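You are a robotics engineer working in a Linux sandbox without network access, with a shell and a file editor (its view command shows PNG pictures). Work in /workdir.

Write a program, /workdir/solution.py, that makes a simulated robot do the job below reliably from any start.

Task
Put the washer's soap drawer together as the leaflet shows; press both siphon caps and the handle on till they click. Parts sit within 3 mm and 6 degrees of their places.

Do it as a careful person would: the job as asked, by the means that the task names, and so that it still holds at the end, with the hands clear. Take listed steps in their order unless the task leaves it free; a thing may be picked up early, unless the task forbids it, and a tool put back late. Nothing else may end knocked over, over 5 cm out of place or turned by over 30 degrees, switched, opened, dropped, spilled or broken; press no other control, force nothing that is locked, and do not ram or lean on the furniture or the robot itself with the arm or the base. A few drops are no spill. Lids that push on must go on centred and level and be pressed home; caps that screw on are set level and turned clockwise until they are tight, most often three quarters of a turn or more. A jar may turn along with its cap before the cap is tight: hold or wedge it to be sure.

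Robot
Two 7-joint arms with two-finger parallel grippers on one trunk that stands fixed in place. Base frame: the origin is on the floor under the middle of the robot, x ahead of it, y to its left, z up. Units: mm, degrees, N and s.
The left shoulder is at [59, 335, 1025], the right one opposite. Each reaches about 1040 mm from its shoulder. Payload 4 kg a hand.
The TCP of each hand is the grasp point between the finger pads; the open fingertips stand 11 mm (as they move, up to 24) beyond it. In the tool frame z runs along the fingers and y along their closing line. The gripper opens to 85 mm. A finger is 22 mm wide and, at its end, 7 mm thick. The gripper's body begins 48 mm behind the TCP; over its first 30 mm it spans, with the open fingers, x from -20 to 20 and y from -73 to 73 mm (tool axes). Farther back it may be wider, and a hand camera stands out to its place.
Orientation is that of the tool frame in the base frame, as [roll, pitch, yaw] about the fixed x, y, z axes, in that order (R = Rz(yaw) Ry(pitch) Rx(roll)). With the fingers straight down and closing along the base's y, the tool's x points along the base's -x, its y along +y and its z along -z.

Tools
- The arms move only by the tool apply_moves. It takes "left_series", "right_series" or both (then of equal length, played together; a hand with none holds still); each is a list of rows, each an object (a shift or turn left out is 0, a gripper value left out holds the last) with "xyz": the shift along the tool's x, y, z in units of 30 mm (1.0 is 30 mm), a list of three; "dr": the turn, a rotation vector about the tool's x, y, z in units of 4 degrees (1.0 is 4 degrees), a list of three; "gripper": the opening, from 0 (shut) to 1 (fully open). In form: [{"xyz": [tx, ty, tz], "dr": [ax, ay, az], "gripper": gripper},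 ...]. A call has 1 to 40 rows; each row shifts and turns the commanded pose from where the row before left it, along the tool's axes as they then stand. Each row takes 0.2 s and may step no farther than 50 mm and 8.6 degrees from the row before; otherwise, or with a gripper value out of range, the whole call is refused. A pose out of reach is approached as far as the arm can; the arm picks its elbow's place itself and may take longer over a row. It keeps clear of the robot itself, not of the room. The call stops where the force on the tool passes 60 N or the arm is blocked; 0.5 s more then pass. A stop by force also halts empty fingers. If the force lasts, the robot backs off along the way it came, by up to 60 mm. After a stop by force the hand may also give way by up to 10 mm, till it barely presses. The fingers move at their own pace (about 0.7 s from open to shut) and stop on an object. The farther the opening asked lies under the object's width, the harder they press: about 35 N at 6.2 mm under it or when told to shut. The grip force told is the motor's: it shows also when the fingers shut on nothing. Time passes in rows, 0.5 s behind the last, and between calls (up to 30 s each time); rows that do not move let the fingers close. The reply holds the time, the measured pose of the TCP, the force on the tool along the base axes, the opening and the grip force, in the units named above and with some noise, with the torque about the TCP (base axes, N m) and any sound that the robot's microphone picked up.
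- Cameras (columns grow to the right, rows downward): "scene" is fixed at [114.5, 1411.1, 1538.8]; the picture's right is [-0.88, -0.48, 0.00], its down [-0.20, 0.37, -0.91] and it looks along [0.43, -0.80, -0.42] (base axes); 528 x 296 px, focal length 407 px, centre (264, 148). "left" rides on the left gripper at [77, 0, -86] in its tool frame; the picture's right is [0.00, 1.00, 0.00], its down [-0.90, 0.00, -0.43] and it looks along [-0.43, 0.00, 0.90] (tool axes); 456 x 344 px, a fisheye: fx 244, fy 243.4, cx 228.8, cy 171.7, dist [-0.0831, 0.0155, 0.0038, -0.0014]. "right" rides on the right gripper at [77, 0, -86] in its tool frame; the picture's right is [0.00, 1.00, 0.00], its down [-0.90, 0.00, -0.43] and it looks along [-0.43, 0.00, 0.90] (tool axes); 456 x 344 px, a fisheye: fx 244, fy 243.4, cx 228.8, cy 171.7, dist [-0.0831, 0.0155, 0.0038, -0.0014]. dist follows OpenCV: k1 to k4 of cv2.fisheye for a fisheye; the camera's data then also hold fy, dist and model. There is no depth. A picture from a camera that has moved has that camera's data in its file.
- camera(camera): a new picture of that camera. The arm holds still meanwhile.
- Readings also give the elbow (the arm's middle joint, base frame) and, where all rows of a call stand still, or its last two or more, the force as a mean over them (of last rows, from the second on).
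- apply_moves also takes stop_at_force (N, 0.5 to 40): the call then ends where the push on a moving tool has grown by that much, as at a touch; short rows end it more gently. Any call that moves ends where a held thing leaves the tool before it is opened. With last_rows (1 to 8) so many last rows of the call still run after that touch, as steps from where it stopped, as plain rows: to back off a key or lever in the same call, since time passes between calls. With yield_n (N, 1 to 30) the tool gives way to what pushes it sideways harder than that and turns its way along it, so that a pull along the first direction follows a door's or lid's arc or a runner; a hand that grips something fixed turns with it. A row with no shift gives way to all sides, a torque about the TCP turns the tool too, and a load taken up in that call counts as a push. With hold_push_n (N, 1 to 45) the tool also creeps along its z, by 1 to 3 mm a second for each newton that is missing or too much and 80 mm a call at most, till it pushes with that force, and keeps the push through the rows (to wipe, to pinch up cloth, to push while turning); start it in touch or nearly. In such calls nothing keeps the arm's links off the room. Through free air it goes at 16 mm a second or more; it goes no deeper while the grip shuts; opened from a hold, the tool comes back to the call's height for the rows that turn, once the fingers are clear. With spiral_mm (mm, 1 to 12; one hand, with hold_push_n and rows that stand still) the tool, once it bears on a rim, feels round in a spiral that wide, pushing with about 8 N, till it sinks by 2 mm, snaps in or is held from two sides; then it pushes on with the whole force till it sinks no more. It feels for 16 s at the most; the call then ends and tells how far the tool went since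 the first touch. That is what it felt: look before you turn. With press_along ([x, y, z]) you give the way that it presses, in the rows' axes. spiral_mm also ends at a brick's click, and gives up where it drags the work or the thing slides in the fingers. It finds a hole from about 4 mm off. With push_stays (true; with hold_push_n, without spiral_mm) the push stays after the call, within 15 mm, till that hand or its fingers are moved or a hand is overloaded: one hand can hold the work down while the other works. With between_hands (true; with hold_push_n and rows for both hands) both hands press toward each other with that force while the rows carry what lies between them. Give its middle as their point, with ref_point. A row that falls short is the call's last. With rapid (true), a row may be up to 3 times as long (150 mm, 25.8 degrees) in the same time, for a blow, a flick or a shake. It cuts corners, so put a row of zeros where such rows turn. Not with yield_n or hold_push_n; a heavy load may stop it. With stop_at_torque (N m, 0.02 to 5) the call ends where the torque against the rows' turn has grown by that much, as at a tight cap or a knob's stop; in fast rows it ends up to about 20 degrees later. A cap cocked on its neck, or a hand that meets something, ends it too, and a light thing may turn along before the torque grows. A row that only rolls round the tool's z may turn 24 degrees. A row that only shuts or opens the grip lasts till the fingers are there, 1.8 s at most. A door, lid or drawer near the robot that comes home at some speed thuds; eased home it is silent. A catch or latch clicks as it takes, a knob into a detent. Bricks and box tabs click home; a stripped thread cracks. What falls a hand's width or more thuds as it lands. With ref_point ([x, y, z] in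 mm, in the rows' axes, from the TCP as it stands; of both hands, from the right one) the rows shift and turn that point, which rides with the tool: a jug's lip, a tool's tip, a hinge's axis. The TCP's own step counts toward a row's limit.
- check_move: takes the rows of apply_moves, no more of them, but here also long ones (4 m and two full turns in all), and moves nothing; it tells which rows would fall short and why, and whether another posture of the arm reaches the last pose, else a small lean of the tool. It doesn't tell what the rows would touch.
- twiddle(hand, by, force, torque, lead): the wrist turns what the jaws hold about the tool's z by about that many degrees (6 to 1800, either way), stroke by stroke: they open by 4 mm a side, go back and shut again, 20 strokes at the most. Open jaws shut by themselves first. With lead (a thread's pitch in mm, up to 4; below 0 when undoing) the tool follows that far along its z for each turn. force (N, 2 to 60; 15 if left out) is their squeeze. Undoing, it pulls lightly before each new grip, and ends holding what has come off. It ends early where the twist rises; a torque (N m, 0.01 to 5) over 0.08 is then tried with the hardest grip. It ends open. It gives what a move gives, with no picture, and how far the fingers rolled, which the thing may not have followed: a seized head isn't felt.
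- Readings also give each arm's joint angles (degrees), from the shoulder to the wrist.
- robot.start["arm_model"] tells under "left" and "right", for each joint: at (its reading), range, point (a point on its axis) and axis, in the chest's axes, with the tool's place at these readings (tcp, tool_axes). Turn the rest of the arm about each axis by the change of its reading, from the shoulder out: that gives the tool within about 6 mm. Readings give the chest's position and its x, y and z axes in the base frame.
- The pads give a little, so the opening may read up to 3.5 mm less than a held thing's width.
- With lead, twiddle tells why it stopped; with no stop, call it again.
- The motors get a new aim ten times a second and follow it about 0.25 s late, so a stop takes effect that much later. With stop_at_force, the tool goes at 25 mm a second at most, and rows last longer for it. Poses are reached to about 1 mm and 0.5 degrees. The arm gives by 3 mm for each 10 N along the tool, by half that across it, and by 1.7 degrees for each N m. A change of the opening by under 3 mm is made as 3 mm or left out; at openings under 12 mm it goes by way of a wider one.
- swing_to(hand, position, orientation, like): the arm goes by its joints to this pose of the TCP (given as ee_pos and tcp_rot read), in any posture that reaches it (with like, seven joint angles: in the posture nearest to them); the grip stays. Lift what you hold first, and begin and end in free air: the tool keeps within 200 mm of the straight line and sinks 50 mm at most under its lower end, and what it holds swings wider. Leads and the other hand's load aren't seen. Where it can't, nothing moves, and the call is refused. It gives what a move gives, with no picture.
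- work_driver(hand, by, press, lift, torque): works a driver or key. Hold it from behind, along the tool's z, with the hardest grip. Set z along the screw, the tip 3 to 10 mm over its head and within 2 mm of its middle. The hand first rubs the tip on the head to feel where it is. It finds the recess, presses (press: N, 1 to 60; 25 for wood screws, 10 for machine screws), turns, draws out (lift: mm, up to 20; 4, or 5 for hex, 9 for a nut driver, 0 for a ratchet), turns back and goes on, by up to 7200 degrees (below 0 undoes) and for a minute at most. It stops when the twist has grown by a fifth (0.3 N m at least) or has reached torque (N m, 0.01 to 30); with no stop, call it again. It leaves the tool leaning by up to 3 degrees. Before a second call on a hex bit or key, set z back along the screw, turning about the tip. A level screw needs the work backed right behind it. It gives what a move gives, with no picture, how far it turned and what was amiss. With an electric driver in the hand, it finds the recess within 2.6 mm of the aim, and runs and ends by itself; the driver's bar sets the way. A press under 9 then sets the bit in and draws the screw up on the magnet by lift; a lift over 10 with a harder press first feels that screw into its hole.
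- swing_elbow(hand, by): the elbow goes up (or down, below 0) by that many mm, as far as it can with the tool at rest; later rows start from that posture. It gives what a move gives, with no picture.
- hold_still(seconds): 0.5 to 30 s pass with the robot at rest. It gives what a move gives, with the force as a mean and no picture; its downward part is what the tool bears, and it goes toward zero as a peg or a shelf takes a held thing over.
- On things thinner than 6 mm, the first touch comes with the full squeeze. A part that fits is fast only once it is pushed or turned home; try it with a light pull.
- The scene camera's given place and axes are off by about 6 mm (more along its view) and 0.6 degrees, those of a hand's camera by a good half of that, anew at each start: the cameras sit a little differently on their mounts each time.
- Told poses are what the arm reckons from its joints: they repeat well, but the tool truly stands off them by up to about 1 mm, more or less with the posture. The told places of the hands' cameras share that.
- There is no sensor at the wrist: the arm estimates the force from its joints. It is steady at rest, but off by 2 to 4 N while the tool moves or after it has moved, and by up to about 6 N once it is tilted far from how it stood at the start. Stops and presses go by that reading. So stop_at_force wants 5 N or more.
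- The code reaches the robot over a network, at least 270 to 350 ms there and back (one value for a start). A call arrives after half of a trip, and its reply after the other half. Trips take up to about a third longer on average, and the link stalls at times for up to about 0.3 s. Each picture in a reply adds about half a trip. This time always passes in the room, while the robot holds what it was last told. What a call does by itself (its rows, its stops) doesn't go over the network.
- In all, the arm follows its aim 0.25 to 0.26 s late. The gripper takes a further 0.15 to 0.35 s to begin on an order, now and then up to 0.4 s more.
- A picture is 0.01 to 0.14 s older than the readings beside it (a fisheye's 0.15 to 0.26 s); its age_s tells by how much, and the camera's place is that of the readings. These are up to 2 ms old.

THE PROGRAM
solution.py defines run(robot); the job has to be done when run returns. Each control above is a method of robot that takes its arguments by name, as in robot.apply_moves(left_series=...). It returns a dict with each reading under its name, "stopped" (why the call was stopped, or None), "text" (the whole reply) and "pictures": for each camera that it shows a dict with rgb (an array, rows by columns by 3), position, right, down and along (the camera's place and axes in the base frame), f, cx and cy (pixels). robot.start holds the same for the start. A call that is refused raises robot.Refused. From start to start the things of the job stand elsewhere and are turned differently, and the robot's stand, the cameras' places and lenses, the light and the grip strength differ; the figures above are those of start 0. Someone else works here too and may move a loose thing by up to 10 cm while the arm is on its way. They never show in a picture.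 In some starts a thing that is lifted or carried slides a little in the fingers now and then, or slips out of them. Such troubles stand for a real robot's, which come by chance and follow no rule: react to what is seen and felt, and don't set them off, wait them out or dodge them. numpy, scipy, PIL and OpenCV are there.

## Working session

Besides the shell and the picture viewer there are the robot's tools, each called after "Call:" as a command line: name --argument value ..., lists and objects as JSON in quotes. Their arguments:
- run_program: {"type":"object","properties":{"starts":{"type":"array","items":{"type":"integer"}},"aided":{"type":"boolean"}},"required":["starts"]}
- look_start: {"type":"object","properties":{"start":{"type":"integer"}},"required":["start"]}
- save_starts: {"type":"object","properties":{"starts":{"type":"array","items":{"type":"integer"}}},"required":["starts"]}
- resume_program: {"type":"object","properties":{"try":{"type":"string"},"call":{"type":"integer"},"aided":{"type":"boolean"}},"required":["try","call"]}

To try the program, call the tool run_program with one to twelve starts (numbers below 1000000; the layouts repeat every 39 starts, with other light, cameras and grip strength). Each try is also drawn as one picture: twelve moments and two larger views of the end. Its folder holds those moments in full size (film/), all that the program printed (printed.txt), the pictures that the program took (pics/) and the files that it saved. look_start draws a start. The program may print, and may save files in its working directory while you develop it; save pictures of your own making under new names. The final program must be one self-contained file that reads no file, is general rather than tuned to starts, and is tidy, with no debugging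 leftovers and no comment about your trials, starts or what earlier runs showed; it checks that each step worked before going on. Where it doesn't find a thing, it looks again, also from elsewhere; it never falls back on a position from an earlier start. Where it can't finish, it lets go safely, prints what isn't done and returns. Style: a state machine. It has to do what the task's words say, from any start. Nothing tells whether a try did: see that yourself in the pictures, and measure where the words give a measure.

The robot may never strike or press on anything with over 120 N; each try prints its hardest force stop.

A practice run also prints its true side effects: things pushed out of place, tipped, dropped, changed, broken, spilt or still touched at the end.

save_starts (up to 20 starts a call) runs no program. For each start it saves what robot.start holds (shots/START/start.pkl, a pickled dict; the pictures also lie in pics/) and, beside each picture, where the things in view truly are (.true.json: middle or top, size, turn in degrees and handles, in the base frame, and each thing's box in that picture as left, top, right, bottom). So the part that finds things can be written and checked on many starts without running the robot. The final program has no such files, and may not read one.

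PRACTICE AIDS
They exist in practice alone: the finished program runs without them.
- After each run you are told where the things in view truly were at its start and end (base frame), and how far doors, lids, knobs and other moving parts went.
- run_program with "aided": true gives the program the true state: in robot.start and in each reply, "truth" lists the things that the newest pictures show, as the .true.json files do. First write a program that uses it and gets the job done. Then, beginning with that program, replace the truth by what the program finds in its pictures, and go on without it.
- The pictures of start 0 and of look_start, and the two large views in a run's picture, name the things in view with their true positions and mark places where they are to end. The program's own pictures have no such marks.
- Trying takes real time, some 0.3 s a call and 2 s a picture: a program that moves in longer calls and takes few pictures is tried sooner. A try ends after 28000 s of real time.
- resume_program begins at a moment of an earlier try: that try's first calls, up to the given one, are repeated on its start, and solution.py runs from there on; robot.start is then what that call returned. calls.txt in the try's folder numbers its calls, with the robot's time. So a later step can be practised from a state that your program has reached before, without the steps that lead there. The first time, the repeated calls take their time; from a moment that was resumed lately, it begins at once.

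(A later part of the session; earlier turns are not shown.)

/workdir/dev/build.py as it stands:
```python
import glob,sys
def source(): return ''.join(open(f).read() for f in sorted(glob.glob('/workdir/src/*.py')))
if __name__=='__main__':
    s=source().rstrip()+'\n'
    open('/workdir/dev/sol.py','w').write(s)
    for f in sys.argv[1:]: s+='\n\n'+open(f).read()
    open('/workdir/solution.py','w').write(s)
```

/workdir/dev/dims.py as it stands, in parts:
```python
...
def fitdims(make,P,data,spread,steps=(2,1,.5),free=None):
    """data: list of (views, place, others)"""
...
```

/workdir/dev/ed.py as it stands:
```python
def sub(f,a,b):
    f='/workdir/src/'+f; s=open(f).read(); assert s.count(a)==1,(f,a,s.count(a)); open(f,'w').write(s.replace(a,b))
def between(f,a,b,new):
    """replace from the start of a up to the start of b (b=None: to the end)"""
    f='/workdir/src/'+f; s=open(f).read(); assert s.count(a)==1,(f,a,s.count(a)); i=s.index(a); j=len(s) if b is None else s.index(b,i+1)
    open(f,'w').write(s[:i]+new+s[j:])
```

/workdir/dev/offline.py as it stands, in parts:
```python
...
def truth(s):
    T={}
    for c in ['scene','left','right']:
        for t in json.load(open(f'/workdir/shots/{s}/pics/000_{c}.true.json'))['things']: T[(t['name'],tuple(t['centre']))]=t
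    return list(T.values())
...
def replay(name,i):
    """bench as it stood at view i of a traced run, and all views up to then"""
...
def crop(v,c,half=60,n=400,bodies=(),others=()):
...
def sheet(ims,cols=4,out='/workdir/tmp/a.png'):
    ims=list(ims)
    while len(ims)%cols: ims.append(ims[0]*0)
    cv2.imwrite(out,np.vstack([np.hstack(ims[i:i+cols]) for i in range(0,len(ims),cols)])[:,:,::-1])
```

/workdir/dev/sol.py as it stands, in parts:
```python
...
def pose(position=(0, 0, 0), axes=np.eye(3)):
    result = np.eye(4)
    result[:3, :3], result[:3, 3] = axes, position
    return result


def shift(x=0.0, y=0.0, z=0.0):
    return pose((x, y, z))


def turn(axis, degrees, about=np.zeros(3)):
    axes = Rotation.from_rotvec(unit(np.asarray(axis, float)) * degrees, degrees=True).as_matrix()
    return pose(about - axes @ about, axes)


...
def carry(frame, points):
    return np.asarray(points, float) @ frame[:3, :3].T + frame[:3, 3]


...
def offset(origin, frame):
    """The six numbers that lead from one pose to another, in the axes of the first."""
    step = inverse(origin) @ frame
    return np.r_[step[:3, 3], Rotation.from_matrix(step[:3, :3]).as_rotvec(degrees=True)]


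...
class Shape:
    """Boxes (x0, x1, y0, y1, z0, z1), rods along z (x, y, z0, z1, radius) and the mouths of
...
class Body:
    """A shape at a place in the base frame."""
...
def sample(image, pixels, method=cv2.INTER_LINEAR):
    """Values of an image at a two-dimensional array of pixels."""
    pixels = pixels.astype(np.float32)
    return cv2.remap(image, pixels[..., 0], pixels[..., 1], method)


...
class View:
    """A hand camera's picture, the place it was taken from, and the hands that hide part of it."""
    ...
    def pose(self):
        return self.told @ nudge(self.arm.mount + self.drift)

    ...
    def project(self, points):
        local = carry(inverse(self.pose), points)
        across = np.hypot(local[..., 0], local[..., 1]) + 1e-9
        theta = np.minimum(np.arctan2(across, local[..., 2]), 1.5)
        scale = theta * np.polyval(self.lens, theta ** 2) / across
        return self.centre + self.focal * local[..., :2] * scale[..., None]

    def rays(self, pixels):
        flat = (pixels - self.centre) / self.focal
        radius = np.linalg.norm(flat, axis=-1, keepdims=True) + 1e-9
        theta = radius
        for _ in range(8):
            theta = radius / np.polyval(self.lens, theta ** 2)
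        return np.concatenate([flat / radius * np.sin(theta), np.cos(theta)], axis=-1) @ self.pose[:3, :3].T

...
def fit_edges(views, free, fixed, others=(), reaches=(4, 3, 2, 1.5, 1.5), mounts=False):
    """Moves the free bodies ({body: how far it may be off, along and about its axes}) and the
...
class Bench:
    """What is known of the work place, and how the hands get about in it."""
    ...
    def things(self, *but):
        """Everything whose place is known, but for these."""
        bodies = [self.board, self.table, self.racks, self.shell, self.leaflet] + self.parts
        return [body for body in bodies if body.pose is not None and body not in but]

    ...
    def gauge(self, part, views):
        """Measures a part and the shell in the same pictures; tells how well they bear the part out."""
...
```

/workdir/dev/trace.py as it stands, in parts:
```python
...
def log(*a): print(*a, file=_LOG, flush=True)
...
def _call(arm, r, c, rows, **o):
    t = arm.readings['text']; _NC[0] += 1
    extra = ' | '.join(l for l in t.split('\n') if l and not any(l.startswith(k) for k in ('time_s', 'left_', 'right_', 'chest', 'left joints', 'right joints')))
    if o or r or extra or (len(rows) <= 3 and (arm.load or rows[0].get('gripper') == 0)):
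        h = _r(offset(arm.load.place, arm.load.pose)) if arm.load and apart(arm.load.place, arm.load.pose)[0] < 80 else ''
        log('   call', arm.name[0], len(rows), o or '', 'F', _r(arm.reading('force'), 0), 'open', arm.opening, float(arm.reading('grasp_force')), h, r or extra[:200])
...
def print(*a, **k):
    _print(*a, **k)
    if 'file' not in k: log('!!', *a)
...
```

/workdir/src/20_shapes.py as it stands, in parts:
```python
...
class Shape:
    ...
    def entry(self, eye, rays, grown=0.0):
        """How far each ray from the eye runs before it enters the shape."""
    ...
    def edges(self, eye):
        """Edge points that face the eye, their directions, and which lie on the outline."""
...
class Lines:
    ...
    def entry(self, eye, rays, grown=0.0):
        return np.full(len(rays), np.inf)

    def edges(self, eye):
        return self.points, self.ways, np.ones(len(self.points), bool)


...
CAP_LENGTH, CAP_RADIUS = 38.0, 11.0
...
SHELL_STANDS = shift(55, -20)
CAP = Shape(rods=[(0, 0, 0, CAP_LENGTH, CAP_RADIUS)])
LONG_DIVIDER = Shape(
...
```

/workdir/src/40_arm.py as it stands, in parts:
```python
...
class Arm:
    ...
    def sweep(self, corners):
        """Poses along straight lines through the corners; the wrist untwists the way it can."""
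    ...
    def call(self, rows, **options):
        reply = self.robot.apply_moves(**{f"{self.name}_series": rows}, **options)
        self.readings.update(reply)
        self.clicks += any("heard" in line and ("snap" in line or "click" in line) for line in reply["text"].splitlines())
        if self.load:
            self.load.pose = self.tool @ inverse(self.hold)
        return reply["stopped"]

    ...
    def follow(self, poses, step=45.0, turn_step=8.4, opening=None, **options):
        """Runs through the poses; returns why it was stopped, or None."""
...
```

View /workdir/runs/012_start23/film.png

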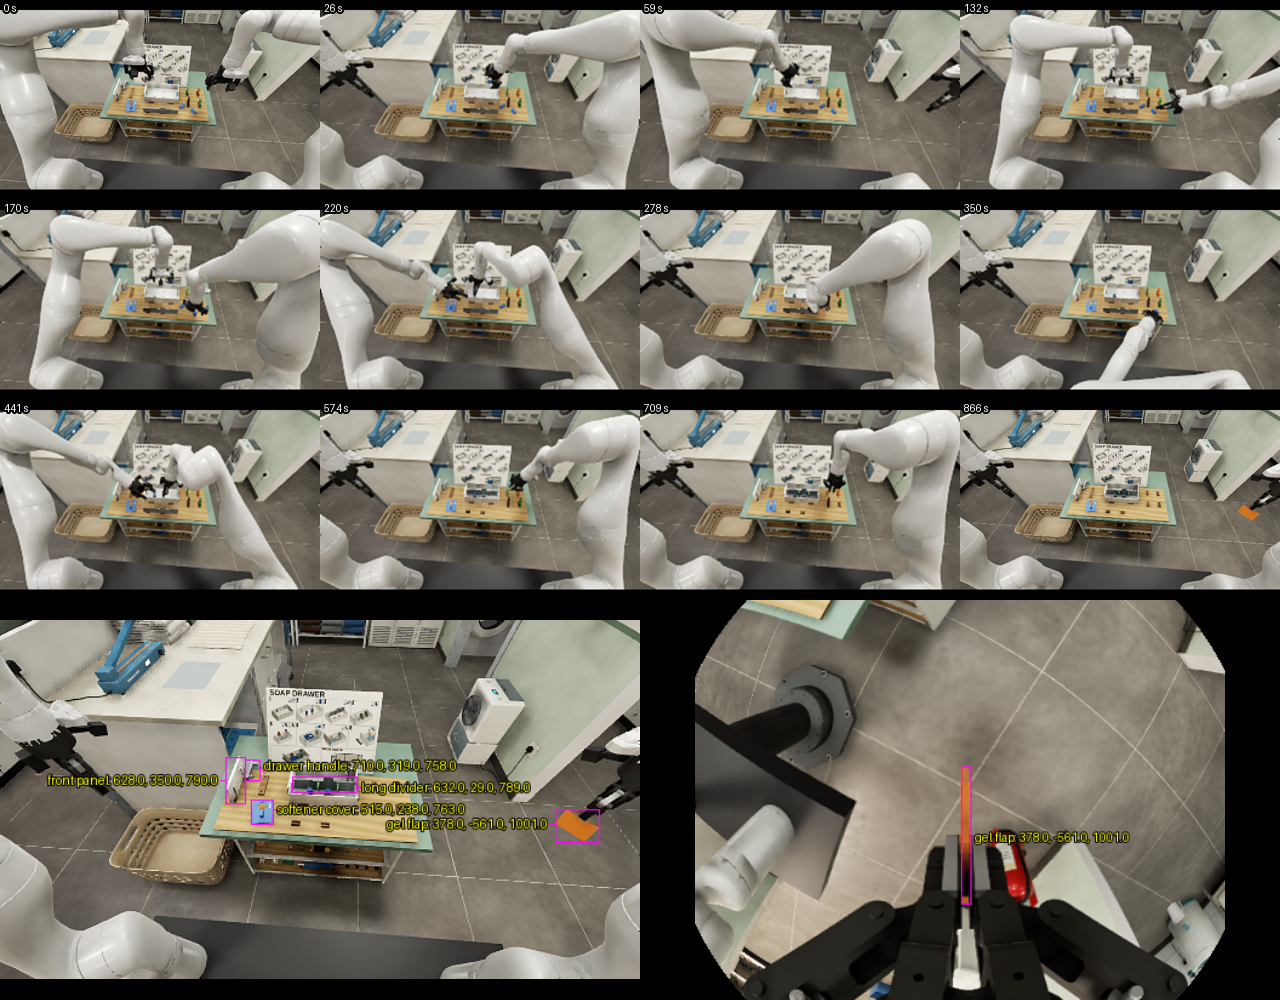

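```bash
cd /workdir/dev; sed -i "s/'left joints', 'right joints')/'left joints', 'right joints', 'head pan')/" trace.py
cat > lg <<'E'
#!/bin/bash
# lg RUN_START [pattern to start from] [width] : compact log
f=$(ls -d /workdir/runs/*$1)/log.txt
sed -n "/${2:-== find}/,\$p" $f | sed 's/head pan, tilt: \[[^]]*\]\( | \)\?//; s/\.0\([],]\)/\1/g; s/the force on the tool changed by as much as was asked.*/FORCE/; s/{.stop_at_force.: \([0-9]*\)}/s\1/' | grep -v "^== \(choose_part\|let_go\|recover\|choose_grip\|take\|set_down\|release\)" | grep -v "^   call . [0-9]* s\(10\|20\|7\) F.*[0-9]  *$" | grep -v "^   call . [0-9]*  F.*[0-9]  *$" | cut -c1-${3:-200}
E
./lg 012_start9 "== find" | grep -v "^   call r 3  F\|bore\|== reach\|  reach" | tail -60; ./lg 012_start23 "== press .siphon cap. t=472" | head -32
```

```text
   short left [5, 0.3] goal [627, -55, 945] [0, -0.21, -0.98] model [691, 79, 73] q [37, 54, 23, 43, -29, 82, 85] elbow [338, 129, 1269]
   short left [5.2, 0.4] goal [629, -120, 926] [0.41, 0, -0.91] model [662, 62, 92] q [57, 53, 29, 54, -8, 58, 111] elbow [251, 51, 1276]
!! search: the left hand did not get to its place (out of reach)
== find [long divider] t=621 cpu=134 views=58 call=223
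== search [long divider] t=621 cpu=134 views=58 call=223
  spot front panel True [50, 300.1, 40.2] [-0, -0, -1] [0.93] [-0.1, 0.2, -0.2] [58, 59, 60, 61]
  spot softener cover True [-97.1, 282.8, 12.8] [0.02, 0, -1] [0.9] [-1.1, 0.1, -0.7] [58, 59, 60, 61]
  spot short divider True [85.8, -210.2, 30.8] [-0, -0, -1] [0.89] [0.2, -0.1, -3.7] [58, 59, 60, 61]
  spot short divider True [-14.7, -290.6, 31.8] [0, 0, -1] [0.99] [-0.4, -0.4, -2.7] [58, 59, 60, 61]
  spot gel flap True [86.5, -290.4, 31.5] [-0.01, -0, -1] [0.96] [0.8, -0.3, -3] [58, 59, 60, 61]
  spot sieve True [-14.6, -210.3, 34.7] [-0, 0, -1] [0.89] [-0.2, -0.2, 0.2] [58, 59, 60, 61]
  spot long divider False None  [0.17, 0.12, 0.18, 0.18, 0.15]  [58, 59, 60, 61]
  spot handle True [88.1, 169.8, 7.4] [-0.01, -1, -0.01] [0.78] [-0.1, -1.1, -1] [58, 59, 60, 61]
== find [long divider] t=667 cpu=156 views=68 call=245
== search [long divider] t=667 cpu=156 views=68 call=245
  spot front panel True [49.9, 299.9, 40.9] [-0, 0, -1] [0.97] [-0.1, -0, 0.4] [68, 69, 70, 71]
  spot softener cover True [-96.9, 282.9, 13.2] [0.02, -0.01, -1] [0.9] [-1, 0.2, -0.2] [68, 69, 70, 71]
  spot short divider True [85.6, -210.9, 30.4] [-0, -0, -1] [0.91] [0, -0.8, -4.1] [68, 69, 70, 71]
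  spot short divider True [-14.2, -290.3, 32.4] [-0, 0, -1] [0.99] [0.1, -0.1, -2.1] [68, 69, 70, 71]
  spot gel flap True [86.2, -290.1, 32.7] [-0.01, 0, -1] [0.96] [0.5, -0.1, -1.8] [68, 69, 70, 71]
  spot sieve True [-14.5, -210.2, 34.4] [0, 0.01, -1] [0.72] [-0.1, 0, -0.1] [68, 69, 70, 71]
  spot long divider False None  [0.17, 0.24, 0.22, 0.18, 0.18]  [68, 69, 70, 71]
  spot handle True [87.8, 169.9, 7.6] [-0.01, -1, -0] [0.8] [-0.4, -1, -0.9] [68, 69, 70, 71]
== find [long divider] t=731 cpu=176 views=78 call=267
== search [long divider] t=731 cpu=176 views=78 call=267
  spot front panel True [49.9, 300.3, 42.2] [0, 0, -1] [0.92] [-0.2, 0.4, 1.7] [78, 79, 80, 81]
  spot softener cover True [-97.1, 283.2, 13.7] [0.02, 0, -1] [0.93] [-1.2, 0.4, 0.3] [78, 79, 80, 81]
  spot short divider True [85.3, -210.6, 30.6] [-0, -0.03, -1] [0.85] [-0.3, -0.6, -3.9] [78, 79, 80, 81]
  spot short divider True [-14.6, -289.7, 32] [0, -0.01, -1] [0.94] [-0.3, 0.4, -2.5] [78, 79, 80, 81]
  spot gel flap True [85.4, -289.6, 33.9] [0, -0.01, -1] [0.86] [-0.3, 0.4, -0.6] [78, 79, 80, 81]
  spot sieve True [-14.6, -210, 34.5] [-0, -0.01, -1] [0.84] [-0.2, 0.2, 0] [78, 79, 80, 81]
  spot long divider True [-47.3, -23.6, 10.3] [0.01, 0.97, 0.26] [0.46, 0.29, 0.31, 0.42, 0.31] [-7.7, -2.4, -21.2] [78, 79, 80, 81]
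  spot handle True [87.7, 170.4, 8.4] [-0.01, -1, 0.04] [0.79] [-0.5, -0.6, -0.1] [78, 79, 80, 81]
== find [long divider] t=796 cpu=199 views=88 call=289
  spot long divider False None  [0.38, 0.31, 0.32, 0.27, 0.38, 0.25]  [88]
== find [long divider] t=821 cpu=202 views=89 call=291
== search [long divider] t=821 cpu=202 views=89 call=291
  spot front panel True [50, 300.5, 41.9] [0, -0, -1] [0.92] [-0.1, 0.6, 1.4] [89, 90, 91, 92]
  spot softener cover True [-96.5, 282.9, 13.6] [0, 0, -1] [0.93] [-0.6, 0.1, 0.1] [89, 90, 91, 92]
  spot short divider True [85.4, -211.4, 30.2] [-0, -0.01, -1] [0.87] [-0.2, -1.3, -4.3] [89, 90, 91, 92]
  spot short divider True [-14.7, -290.2, 32.2] [0, -0, -1] [0.94] [-0.4, -0.1, -2.4] [89, 90, 91, 92]
  spot gel flap True [85.6, -290.1, 31.9] [0, -0, -1] [0.98] [-0.1, -0, -2.6] [89, 90, 91, 92]
  spot sieve True [-14.5, -210.2, 34.5] [-0, 0, -1] [0.87] [-0.1, -0, -0] [89, 90, 91, 92]
  spot long divider True [-47.8, -27.3, 9] [-0.03, 0.96, 0.27] [0.49, 0.44, 0.41, 0.31, 0.41] [-8.2, -6, -22.5] [89, 90, 91, 92]
  spot handle True [88, 170.4, 8.2] [-0.01, -1, -0.01] [0.81] [-0.2, -0.5, -0.3] [89, 90, 91, 92]
== find [long divider] t=874 cpu=226 views=99 call=313
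  spot long divider False None  [0.39, 0.24, 0.22, 0.26, 0.15, 0.29]  [99]
== find [long divider] t=899 cpu=229 views=100 call=315
== search [long divider] t=899 cpu=229 views=100 call=315
  spot front panel True [49.7, 300, 40.6] [0, -0, -1] [0.92] [-0.3, 0.1, 0.1] [100, 101, 102, 103]
  spot softener cover True [-97.5, 283.1, 12.2] [-0, 0, -1] [0.92] [-1.6, 0.4, -1.3] [100, 101, 102, 103]
  spot short divider True [85.6, -210.2, 31.9] [-0, 0, -1] [0.93] [-0.1, -0.2, -2.6] [100, 101, 102, 103]
  spot short divider True [-15.1, -290.9, 31] [-0, 0, -1] [0.96] [-0.8, -0.8, -3.5] [100, 101, 102, 103]
  spot gel flap True [85.5, -290.6, 33.1] [-0, -0.01, -1] [0.9] [-0.2, -0.5, -1.4] [100, 101, 102, 103]
  spot sieve True [-14.8, -209.9, 34.5] [0, -0, -1] [0.86] [-0.4, 0.3, 0] [100, 101, 102, 103]
  spot long divider False None  [0.44, 0.41, 0.26, 0.24, 0.24]  [100, 101, 102, 103]
  spot handle True [87.8, 170.2, 7.1] [-0.01, -1, -0.03] [0.79] [-0.4, -0.7, -1.4] [100, 101, 102, 103]
== find [long divider] t=959 cpu=251 views=110 call=337
== finish [long divider] t=959 cpu=251 views=110 call=337
!! Not done: long divider, short divider, short divider, sieve, gel flap, softener cover, front panel, handle
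== press [siphon cap] t=472 cpu=103 views=37 call=166
   call r 3  F [-2, -1, 6] open 21.6 41.4 [0.2, 0.5, 0.2, 0.2, 0.2, -0.1] 
   call r 3  F [-2, -0, 10] open 21.6 41.6 [0.4, 0.6, 0.2, 0.4, 0, -0.2] 
   call r 3  F [-4, -1, 14] open 21.6 41.8 [0.4, 0.6, 0.1, 0.5, 0, -0.1] 
   call r 3  F [-4, -2, 18] open 21.6 41.8 [0.5, 0.7, -0, 0.6, -0.2, -0.1] 
   call r 3  F [-3, -1, 22] open 21.6 41.7 [0.6, 0.4, 0, 0.7, -0.4, -0.1] 
   call r 3  F [-2, -1, 22] open 21.6 41.8 [0.3, 0.3, -0.9, 1, -0.3, -0.2] heard: snap
   call r 5  F [0, 0, -2] open 21.6 41.7 [0.3, 0.3, -0.8, 1.1, -0.2, -0.7] 
== check [siphon cap] t=490 cpu=103 views=37 call=177
  gauge siphon cap 0.67 moved [-0.2, 0.5, -1.4, 2.2, 0.4, 0] to place [-0.4, 1.5, -1.3, 2.2, 0.4, -0.1] shell [0.2, -1, -0.1, -0, -0, 0.1] [0.2, 0.8, -2] [37, 38]
== find [long divider] t=490 cpu=103 views=39 call=179
  spot long divider True [-99.6, -20.4, 35.9] [-0, 0.01, -1] [0.9] [0.5, -0.7, 0.4] [39]
  plan left final w 4 tilts [0, 0] slack [31, 29] room [8, 8] to [54, -19, 4]
== reach [long divider] t=505 cpu=105 views=40 call=182
  reach [0.96, 0.92] [-0.2, -0.2, -0.3, 0.2, -0, -0] [0.9, -0.9, 0.1]
== aim [long divider] t=524 cpu=106 views=41 call=191
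   call l 11  F [-0, 1, -1] open 4.0 37.8 [3.6, -0.3, 70.5, -0.2, -2.5, 0.2] 
  gauge long divider 0.75 moved [-0.1, 0.3, 0.1, -0.6, -0.2, -0.1] to place [4, -0, 70.6, -0.7, -2.6, 0.1] shell [0.1, -0.5, 0.1, -0, -0, -0] [-0.1, -0.1, 0] [41, 42]
== fit [long divider] t=535 cpu=107 views=43 call=195
   call l 3  F [-1, -1, 1] open 4.0 37.7 [2.5, -0.6, 64, -0.2, -2.5, 0.1] 
   call l 3  F [0, -0, 1] open 4.0 38.1 [1.7, 1, 63.9, 0.3, -2, 0] 
   call l 3  F [-0, -1, -0] open 4.0 38.4 [2.5, -0.5, 63.7, -0.2, -2.5, 0] 
   call l 20 s14 F [-0, 0, 1] open 4.0 38.2 [-0.1, 0.3, 44.4, 0.1, -0.2, 0.1] 
   call l 17 s14 F [-0, 0, 3] open 4.0 38.4 [-0.4, -0.2, 1.2, -0, -0.4, 0.1] 
== check [long divider] t=557 cpu=107 views=43 call=204
  gauge long divider 0.85 moved [-0.4, 0, 0.4, -0.4, -0, 0.1] to place [0.1, -0.2, 0.3, -0.3, -0, 0.1] shell [-0.2, -0.5, 0.1, 0, -0, 0] [0.3, 0, -0.1] [43, 44]
== find [short divider] t=557 cpu=108 views=45 call=206
  spot short divider True [85.3, -209.9, 30.7] [0.01, 0.03, -1] [0.69] [-0.1, -0.7, -3.8] [45]
  plan right final w 4 tilts [2, 0] slack [41, 27] room [8, 8] to [20, -0, 4]
== reach [short divider] t=571 cpu=110 views=46 call=209
  reach [0.8, 0.67] [0.1, 0.1, 0.5, 0.8, -0.1, 0.3] [-0.1, -1.1, -3.3]
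== aim [short divider] t=587 cpu=111 views=47 call=216
```

View /workdir/runs/012_start9/film.png

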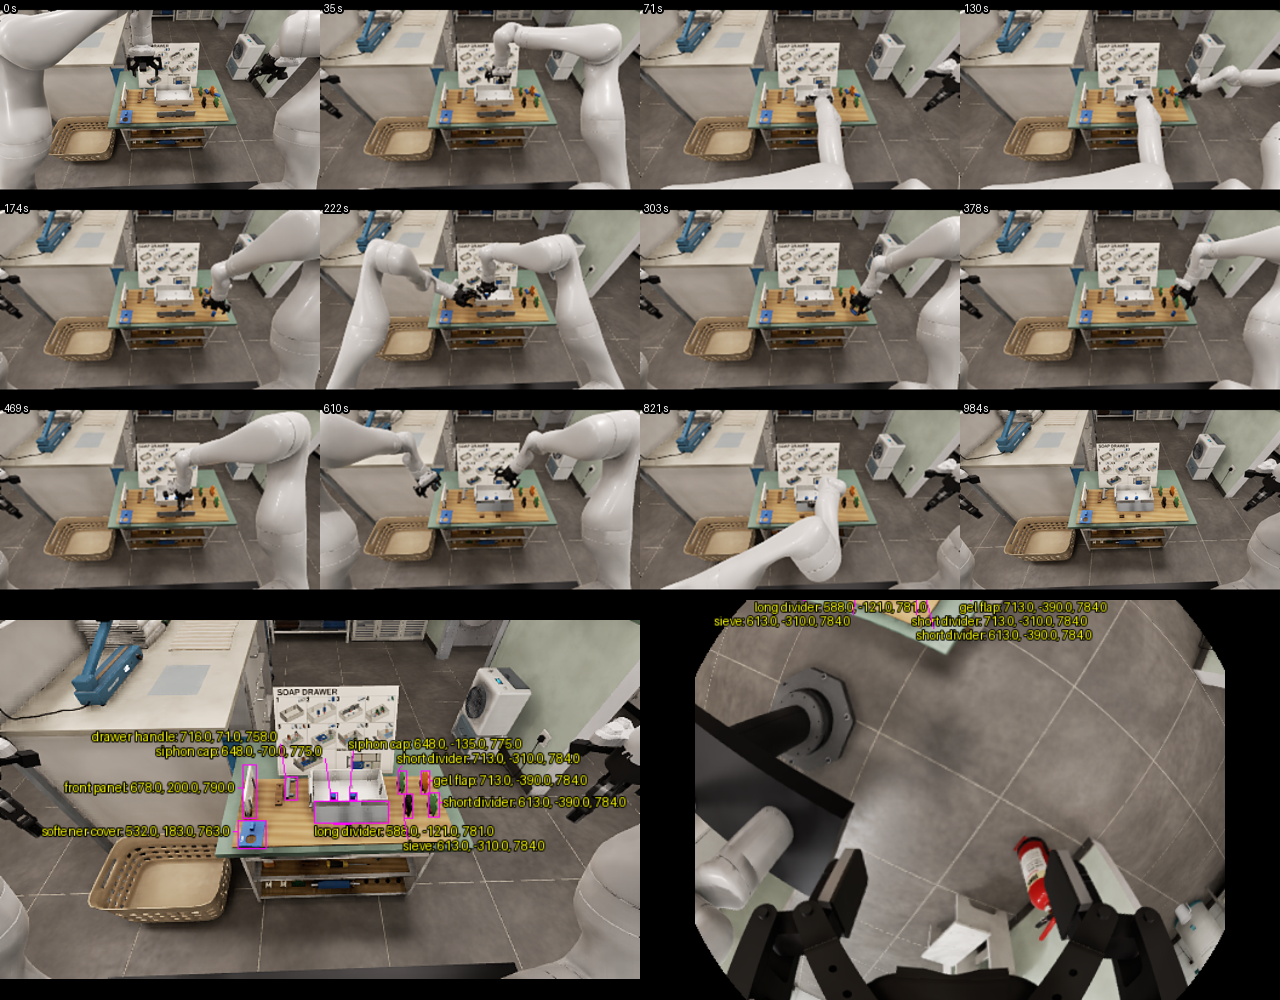

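```bash
cd /workdir/dev; export OMP_NUM_THREADS=1 OPENBLAS_NUM_THREADS=1; cat > t_s.py <<'E'
from offline import *
ims=[]
for i in (19,32,36):
    b,V=replay('012_start23',i); p=[a.load for a in b.arms if a.load][0]; vs=V[i-1:i+1]
    print(b.gauge(p,vs), offset(p.place,p.pose).round(1))
    for v in vs: ims.append(crop(v,p.middle-10*Z,42,400))
    for v in vs: ims.append(crop(v,p.middle-10*Z,42,400,[p,b.shell]))
sheet(ims)
E
python3 t_s.py
```

```text
0.7480916030534351 [ 0.3 -2.4 38.2 -2.3 -0.2  0.2]
0.6744186046511628 [-0.1 -0.6 39.2 -2.4  0.1  0.1]
0.6829268292682927 [-0.1  2.1 36.2  0.3  0.  -0.2]
```

View /workdir/tmp/a.png

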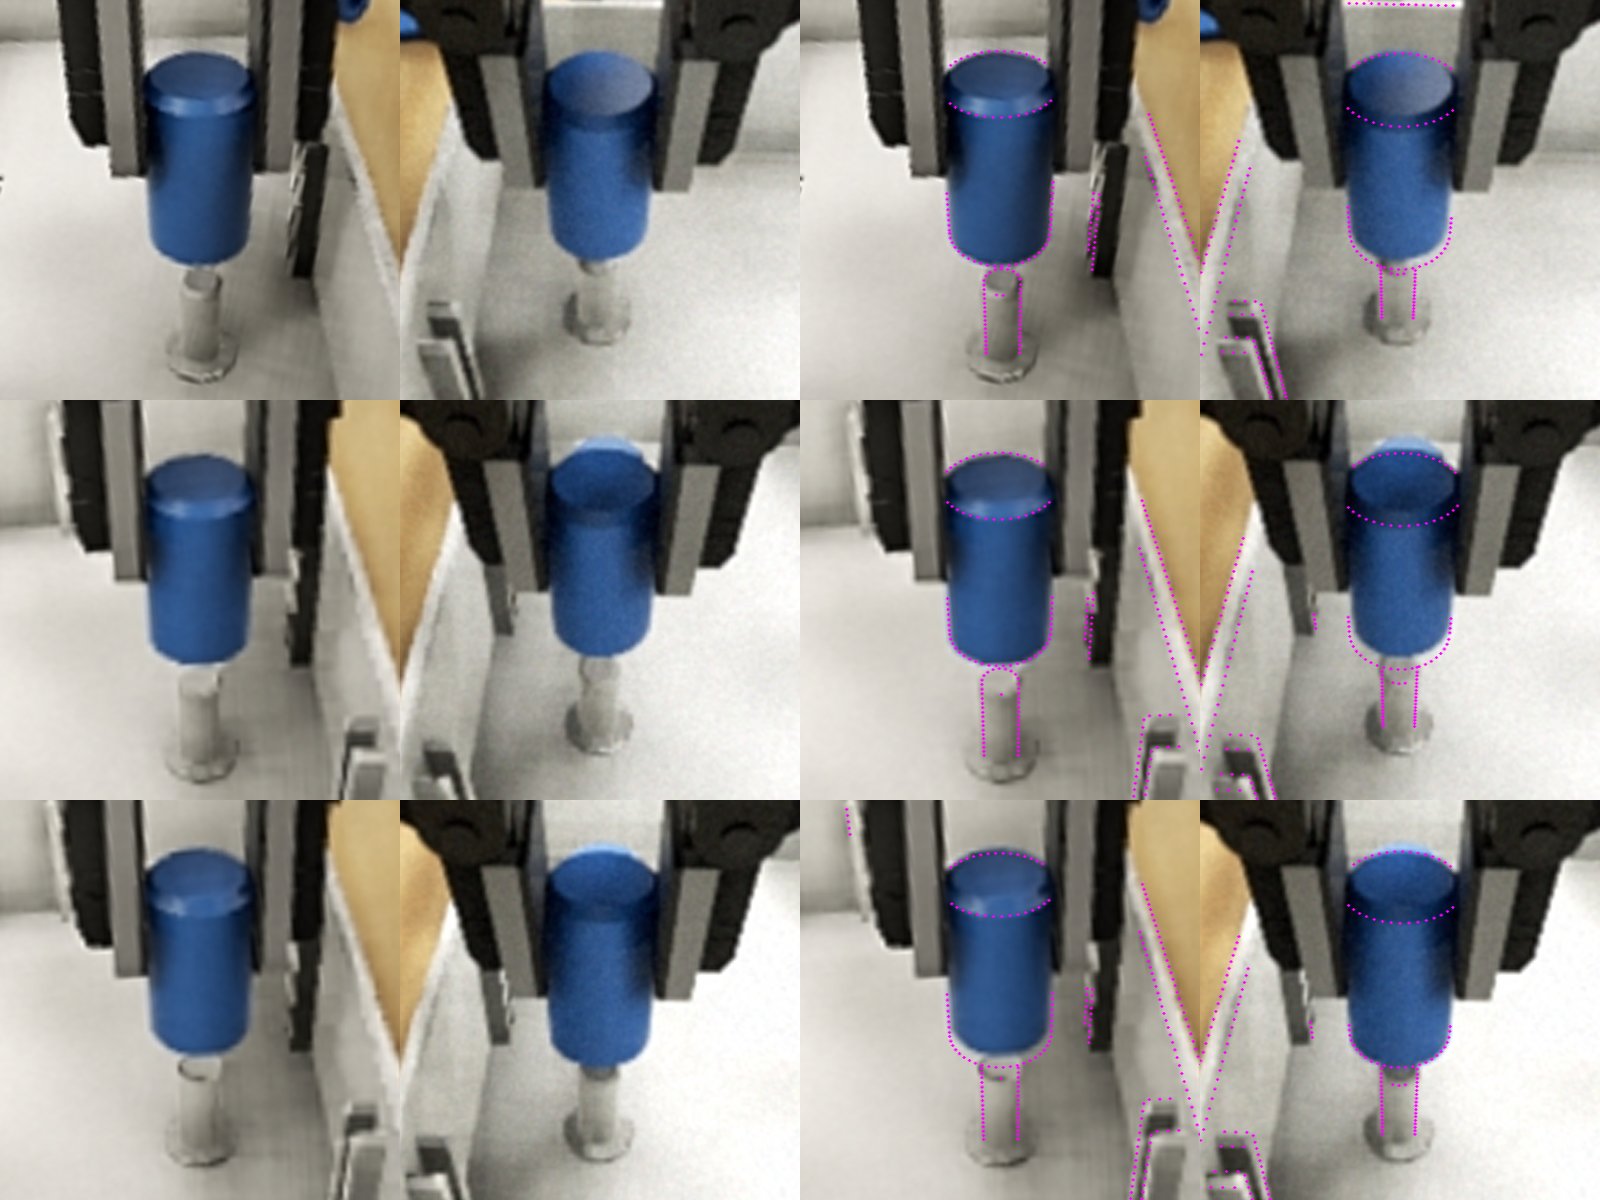

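```bash
cd /workdir/dev; cat dims.py; python3 - <<'E'
from offline import *
for t in truth(23): print(t['name'],t['size'],t.get('foot_top_z'),t['centre'])
E
```

```text
from offline import *
def fitdims(make,P,data,spread,steps=(2,1,.5),free=None):
    """data: list of (views, place, others)"""
    def ev(P):
        sh=make(*P); tot=0;n=0;offs=[]
        for V,place,others in data:
            c=Body(sh,place.copy()); d0=[v.drift.copy() for v in V]
            fit_edges(V,{c:np.array(spread)},[],others,reaches=(2.5,1.5))
            for v,dd in zip(V,d0):
                p,nn=v.edges(c,[c]+others)
                if len(p):
                    d,st=v.nearest_edges(v.project(carry(c.pose,p)),nn,2); tot+=(np.exp(-(d/.5)**2)*(st>4)).sum(); n+=len(d)
                v.drift=dd
            offs.append(offset(place,c.pose))
        return round(tot/n,4),np.mean(offs,0).round(1)
    P=np.array(P,float); best=ev(P); print(P,best)
    for st in steps:
        for i in free or range(len(P)):
            for d in (st,-st):
                while True:
                    Q=P.copy();Q[i]+=d; r=ev(Q)
                    if r[0]>best[0]: P,best=Q,r
                    else: break
        print(P,best,flush=True)
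long divider [231.0, 16.0, 70.0] [750.0, 820.0] [478.0, 30.0, 785.0]
short divider [4.0, 63.0, 68.0] [750.0, 818.0] [663.0, -160.0, 784.0]
gel flap [4.0, 63.0, 68.0] [750.0, 818.0] [663.0, -240.0, 784.0]
sieve [4.0, 63.0, 68.0] [750.0, 818.0] [563.0, -160.0, 784.0]
short divider [4.0, 63.0, 68.0] [750.0, 818.0] [563.0, -240.0, 784.0]
softener cover [94.0, 70.0, 26.0] [750.0, 776.0] [515.0, 238.0, 763.0]
front panel [160.0, 80.0, 16.0] [750.0, 830.0] [628.0, 350.0, 790.0]
siphon cap [22.0, 22.0, 38.0] [750.0, 772.0] [500.0, -194.0, 761.0]
siphon cap [22.0, 22.0, 38.0] [750.0, 772.0] [535.0, -119.0, 761.0]
drawer handle [100.0, 16.0, 35.0] [750.0, 766.0] [710.0, 319.0, 758.0]
soap drawer shell [248.0, 140.0, 56.0] [750.0, 806.0] [633.0, 34.0, 778.0]
soap drawer job board [680.0, 280.0, 24.0] [740.0, 764.0] [578.0, 50.0, 752.0]
soap drawer leaflet [420.0, 193.0, 265.0] [740.0, 1005.0] [835.0, 50.0, 873.0]
```

```bash
cd /workdir/dev; export OMP_NUM_THREADS=1 OPENBLAS_NUM_THREADS=1; cat > t_s.py <<'E'
from dims import *
data=[]
for i in (19,32,36):
    b,V=replay('012_start23',i); p=[a.load for a in b.arms if a.load][0]; vs=V[i-1:i+1]
    data.append((vs,p.pose@shift(z=2),b.things(p)))
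for i,k in ((17,0),(30,1)):
    b,V=replay('012_start23',i); p=b.parts[k]; data.append((V[i-2:i],p.pose@shift(z=1.5),b.things(p)))
fitdims(lambda L,R,R0,L0:Shape(rods=[(0,0,0,L,R0),(0,0,L,L0,R)]),(35,9.5,11,38),data,[2,2,2,1,1,.01],steps=(1,.5,.25))
ims=[]
for i,k in ((45,3),(51,4),(69,6),(57,5)):
    b,V=replay('012_start23',i+1); p=b.parts[k]
    ims.append(crop(V[i],p.middle,50,400)); ims.append(crop(V[i],p.middle,50,400,[Body(p.shape,b.board.pose@p.rack)],b.things(p)))
sheet(ims)
E
python3 t_s.py
```

```text
[35.   9.5 11.  38. ] (np.float64(0.5012), array([ 0.1,  0.4,  0.1,  0.5, -0.2,  0. ]))
[36.   9.5 11.  38. ] (np.float64(0.5472), array([ 0. ,  0.3, -0.2, -0.1, -0.2,  0. ]))
[36.  9. 11. 38.] (np.float64(0.6654), array([ 0.1,  0.3,  0.1, -0.1,  0.1,  0. ]))
[36.    9.   10.75 38.25] (np.float64(0.7323), array([ 0.2,  0.4,  0.4, -0.1, -0. , -0. ]))
```

View /workdir/tmp/a.png

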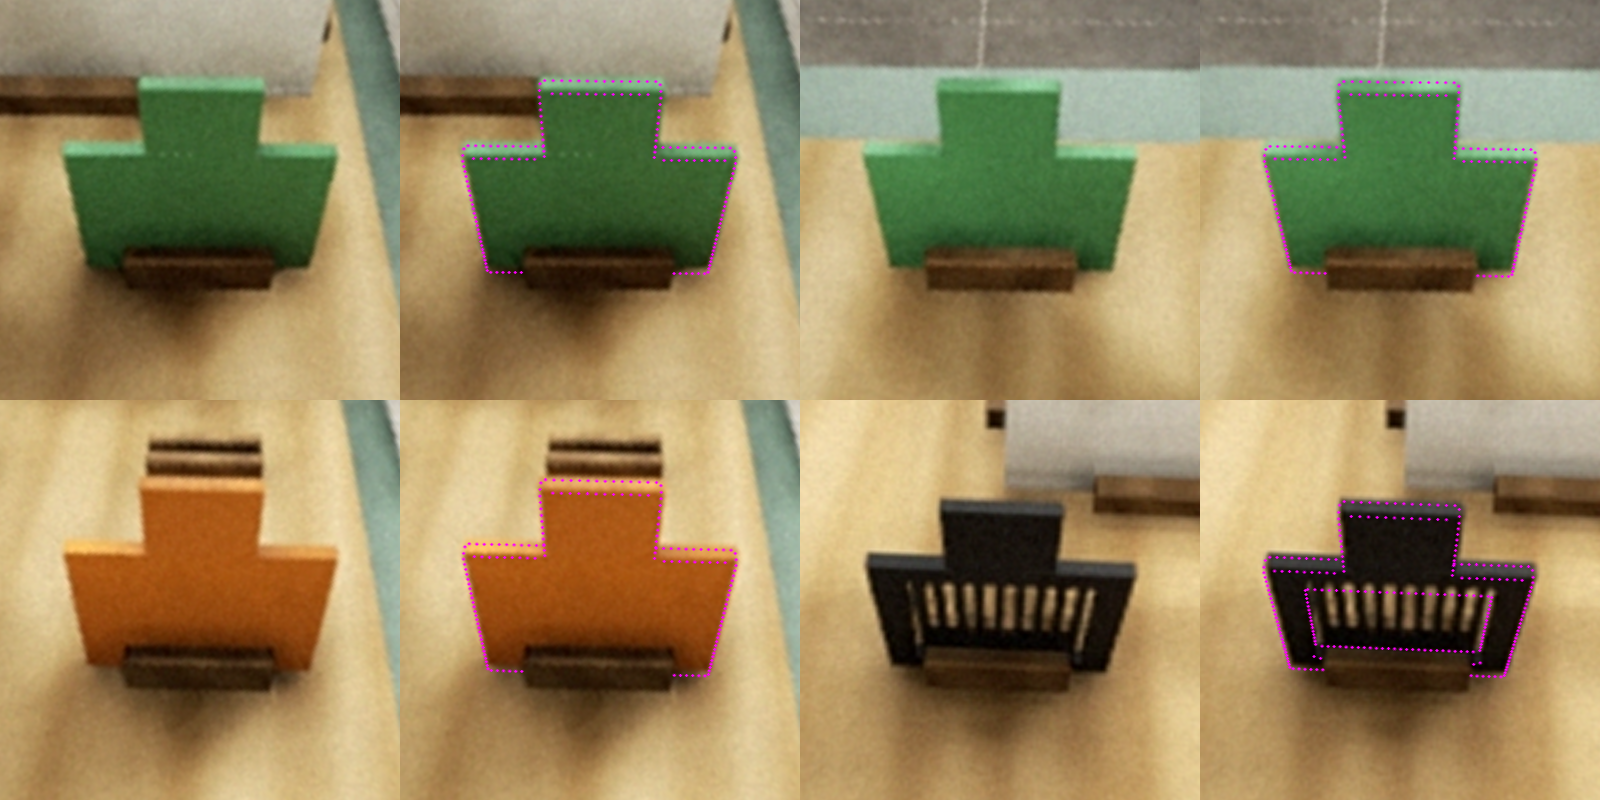

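```bash
cd /workdir/dev; export OMP_NUM_THREADS=1 OPENBLAS_NUM_THREADS=1; python3 - <<'E'
from ed import *
sub('20_shapes.py','CAP = Shape(rods=[(0, 0, 0, CAP_LENGTH, CAP_RADIUS)])','CAP = Shape(rods=[(0, 0, 0, CAP_LENGTH - 2, CAP_RADIUS), (0, 0, CAP_LENGTH - 2, CAP_LENGTH, CAP_RADIUS - 1.8)])')
E
cat > t_s.py <<'E'
from offline import *
import offline
def mk(G):
    def nearest_edges(self, pixels, normals, reach):
        steps = np.arange(-reach - 1, reach + 1.01, 0.25)
        line = pixels[:, None] + normals[:, None] * steps[:, None]
        beside = (normals[:, ::-1] * (-1, 1))[:, None]
        profile = sum(sample(self.rgb, line + side * beside, cv2.INTER_CUBIC) for side in (-1, 0, 1)) / 3
        m=profile.mean(1,keepdims=True)+10
        profile=((np.maximum(profile,0)+10)/m)**G*m/G
        slope = np.linalg.norm(profile[:, 4:] - profile[:, :-4], axis=2) / np.sqrt(3)
        before, middle, after, steps = slope[:, :-2], slope[:, 1:-1], slope[:, 2:], steps[3:-3]
        merit = np.where((middle >= before) & (middle > after), middle * np.exp(-(steps / reach) ** 2), 0)
        best = np.arange(len(pixels)), merit.argmax(1)
        curve = np.minimum(before[best] - 2 * middle[best] + after[best], -1e-6)
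        distance = steps[best[1]] + np.clip(0.125 * (before[best] - after[best]) / curve, -0.25, 0.25)
        return distance, np.where(merit[best] > 0, middle[best], 0)
    return nearest_edges
def outward(v,body,others):
    p,n=v.edges(body,[body]+others); w=carry(body.pose,p); px=v.project(w)
    def ins(q): return np.isfinite(body.entry(v.eye,v.rays(q),0))
    a,b=ins(px+n*1.2),ins(px-n*1.2); k=a^b; n=np.where(a[:,None],-n,n)
    d,s=v.nearest_edges(px[k],n[k],2); return np.median(d[s>6])
for G in (0.5,1,1.5,2.2):
    View.nearest_edges=mk(G); out=[]
    for run,i,k in (('012_start23',45,3),('012_start23',51,4),('012_start23',69,6),('012_start23',57,5),('012_start23',39,2)):
        b,V=replay(run,i+1); p=b.parts[k]; p.pose=b.board.pose@p.rack; s=p.middle
        o=outward(V[i],p,b.things(p))
        fit_edges([V[i]],{p:p.looseness},[],b.things(p)); out.append((round(float(o),2),(p.middle-s).round(1).tolist()))
    print(G,out)
E
python3 t_s.py
```

```text
0.5 [(0.18, [0.2, 0.3, 1.2]), (0.08, [0.1, -0.2, 1.4]), (0.05, [0.2, 0.4, 1.0]), (-0.05, [0.4, 0.8, -0.3]), (-0.13, [0.5, -0.4, 0.8])]
1 [(0.3, [0.2, -0.1, 1.7]), (0.22, [0.1, 0.2, 1.8]), (0.22, [0.2, -0.1, 1.6]), (-0.1, [0.5, 0.4, 0.4]), (-0.0, [0.5, -0.4, 0.9])]
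1.5 [(0.4, [0.2, -0.4, 2.1]), (0.33, [0.1, 0.4, 2.1]), (0.36, [0.2, -0.4, 2.0]), (-0.17, [0.4, -0.1, 1.6]), (0.01, [0.4, -0.4, 0.9])]
2.2 [(0.57, [0.2, -0.8, 2.5]), (0.5, [0.0, 0.8, 2.4]), (0.56, [0.2, -0.8, 2.5]), (-0.05, [0.4, -0.5, 2.4]), (0.08, [0.4, -0.4, 0.9])]
```

```bash
cd /workdir/dev; cat > x_jit.py <<'E'
def run(robot):
    b=Bench(robot); arm=b.arms[1]
    g=shift(560,-120,930)@turn(Z,200)@turn(Y,170)
    arm.follow(arm.sweep([arm.aim,g]))
    def show(t): print(t, np.round((arm.tool-arm.aim)[:3,3],1), np.round(offset(arm.aim,arm.tool)[3:],1))
    show('arrive')
    for k in range(2):
        arm.call([{},{},{}]); show('wait')
    for d in (-0.4,-0.4,-0.4,-0.4,-0.4,-3,-3,-3,-6,-6,6,6,3,-3):
        arm.follow([shift(z=d)@arm.aim]); show(f'z{d}')
    for d in (0.3,0.3,0.3,0.3,0.3,0.3,0.3,-0.3,-0.3,-0.3,-0.3,-0.3,-0.3,3,-3):
        arm.follow([shift(y=d)@arm.aim]); show(f'y{d}')
    for k,(dx,dy) in enumerate(((30,0),(-30,0),(0,30),(0,-30))):
        arm.follow([shift(dx,dy,20)@arm.aim]); show(f'side{dx,dy}')
        for d in (-4,-4,-12): arm.follow([shift(z=d)@arm.aim],step=1.5 if d<-5 else 45); show(f'   z{d}')
E
python3 build.py x_jit.py
```

```text
(no output)
```

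Call:
run_program --starts '[23]' --aided true

```text
start 23: the program ran to its end; ended at 77 s after 48 calls; force stops 0; side effects: none; picture: runs/013_start23/film.png
truly, at the start (base frame, mm): long divider middle [478.0, 30.0, 785.0], turned -90.0 degrees; short divider middle [663.0, -160.0, 784.0], turned -90.0 degrees; gel flap middle [663.0, -240.0, 784.0], turned -90.0 degrees; sieve middle [563.0, -160.0, 784.0], turned -90.0 degrees; short divider middle [563.0, -240.0, 784.0], turned -90.0 degrees; softener cover middle [515.0, 238.0, 763.0], turned 10.0 degrees; front panel middle [628.0, 350.0, 790.0], turned 180.0 degrees; siphon cap middle [500.0, -194.0, 761.0], turned -13.0 degrees; siphon cap middle [535.0, -119.0, 761.0], turned 76.0 degrees; drawer handle middle [710.0, 319.0, 758.0], turned 180.0 degrees; soap drawer shell middle [633.0, 34.0, 778.0], turned -90.0 degrees; soap drawer job board middle [578.0, 50.0, 752.0], turned -90.0 degrees; soap drawer leaflet middle [835.0, 50.0, 873.0], turned -90.0 degrees
truly, at the end (base frame, mm): long divider middle [478.0, 30.0, 785.0], turned -90.0 degrees; short divider middle [663.0, -160.0, 784.0], turned -90.0 degrees; gel flap middle [663.0, -240.0, 784.0], turned -90.0 degrees; sieve middle [563.0, -160.0, 784.0], turned -90.0 degrees; short divider middle [563.0, -240.0, 784.0], turned -90.0 degrees; softener cover middle [515.0, 238.0, 763.0], turned 10.0 degrees; front panel middle [628.0, 350.0, 790.0], turned 180.0 degrees; siphon cap middle [500.0, -194.0, 761.0], turned -13.0 degrees; siphon cap middle [535.0, -119.0, 761.0], turned 76.0 degrees; drawer handle middle [710.0, 319.0, 758.0], turned 180.0 degrees; soap drawer shell middle [633.0, 34.0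, 778.0], turned -90.0 degrees; soap drawer job board middle [578.0, 50.0, 752.0], turned -90.0 degrees; soap drawer leaflet middle [835.0, 50.0, 873.0], turned -90.0 degrees
arrive [-0.2  0.   0.2] [-0.   0.1 -0.1]
wait [-0.3 -0.1  0.1] [-0.   0.1 -0.1]
wait [-0.3 -0.1  0.1] [-0.   0.1 -0.1]
z-0.4 [-0.3 -0.1 -0.4] [-0.   0.1 -0.1]
z-0.4 [-0.3  0.   0.1] [-0.   0.1 -0.1]
z-0.4 [-0.3 -0.1  0.5] [-0.   0.1 -0.1]
z-0.4 [-0.2  0.1 -0.3] [-0.   0.1 -0.1]
z-0.4 [-0.2  0.2  0.3] [-0.   0.1 -0.1]
z-3 [-0.6  0.   0.2] [-0.   0.1 -0.1]
z-3 [-0.3  0.3  0.1] [-0.   0.1 -0.1]
z-3 [-0.1  0.3 -0.3] [-0.   0.1 -0.1]
z-6 [-0.2  0.1 -0.6] [-0.   0.1 -0.1]
z-6 [ 0.   0.6 -0. ] [-0.   0.1 -0.1]
z6 [-0.4  0.4  0.2] [-0.   0.1 -0.1]
z6 [-0.3  0.1 -0.3] [-0.   0.1 -0.1]
z3 [-0.5  0.  -0.6] [-0.   0.1 -0.1]
z-3 [-0.2  0.1 -0.5] [-0.   0.1 -0.1]
y0.3 [-0.2 -0.2 -0.3] [-0.   0.1 -0.1]
y0.3 [-0.2 -0.5 -0.3] [-0.   0.1 -0.1]
y0.3 [-0.3  0.3 -0.1] [-0.   0.1 -0.1]
y0.3 [-0.3 -0.1 -0. ] [-0.   0.1 -0.1]
y0.3 [-0.3 -0.4 -0. ] [-0.   0.1 -0.1]
y0.3 [-0.3 -0.7 -0. ] [-0.   0.1 -0.1]
y0.3 [-0.5  0.  -0. ] [-0.   0.1 -0.1]
y-0.3 [-0.5  0.3  0.1] [-0.   0.1 -0.1]
y-0.3 [-0.5 -0.4  0.1] [-0.   0.1 -0.1]
y-0.3 [-0.5 -0.1 -0. ] [-0.   0.1 -0.1]
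y-0.3 [-0.5  0.3 -0. ] [-0.   0.1 -0.1]
y-0.3 [-0.2 -0.3  0.2] [-0.   0.1 -0.1]
y-0.3 [-0.2  0.   0.1] [-0.   0.1 -0.1]
y3 [-0.6  0.4 -0.1] [-0.   0.1 -0.1]
y-3 [-0.3  0.3  0.1] [-0.   0.1 -0.1]
side(30, 0) [-0.8 -0.3 -0.5] [-0.   0.1 -0.1]
   z-4 [-0.3 -0.1 -0.1] [-0.   0.1 -0.1]
   z-4 [-0.2  0.  -0. ] [-0.   0.1 -0.1]
   z-12 [ 0.   0.3 -0.6] [-0.   0.1 -0.1]
side(-30, 0) [ 0.1 -0.2 -0.5] [-0.   0.1 -0.1]
   z-4 [ 0.4  0.  -0.5] [-0.   0.1 -0.1]
   z-4 [0.2 0.1 0.1] [-0.   0.1 -0.1]
   z-12 [ 0.5  0.1 -0.7] [-0.   0.1 -0.1]
side(0, 30) [ 0.3  0.  -0.3] [-0.   0.1 -0.1]
   z-4 [ 0.6 -0.2 -0.5] [-0.   0.1 -0.1]
   z-4 [ 0.8  0.  -0.7] [-0.   0.1 -0.1]
   z-12 [ 0.9 -0.1 -0.9] [-0.   0.1 -0.1]
side(0, -30) [ 0.3  0.5 -0.5] [-0.   0.1 -0.1]
   z-4 [ 0.6  0.3 -1.2] [-0.   0.1 -0.1]
   z-4 [ 0.7  0.1 -0.7] [-0.   0.1 -0.1]
   z-12 [ 0.6  0.3 -0.9] [-0.   0.1 -0.1]
```

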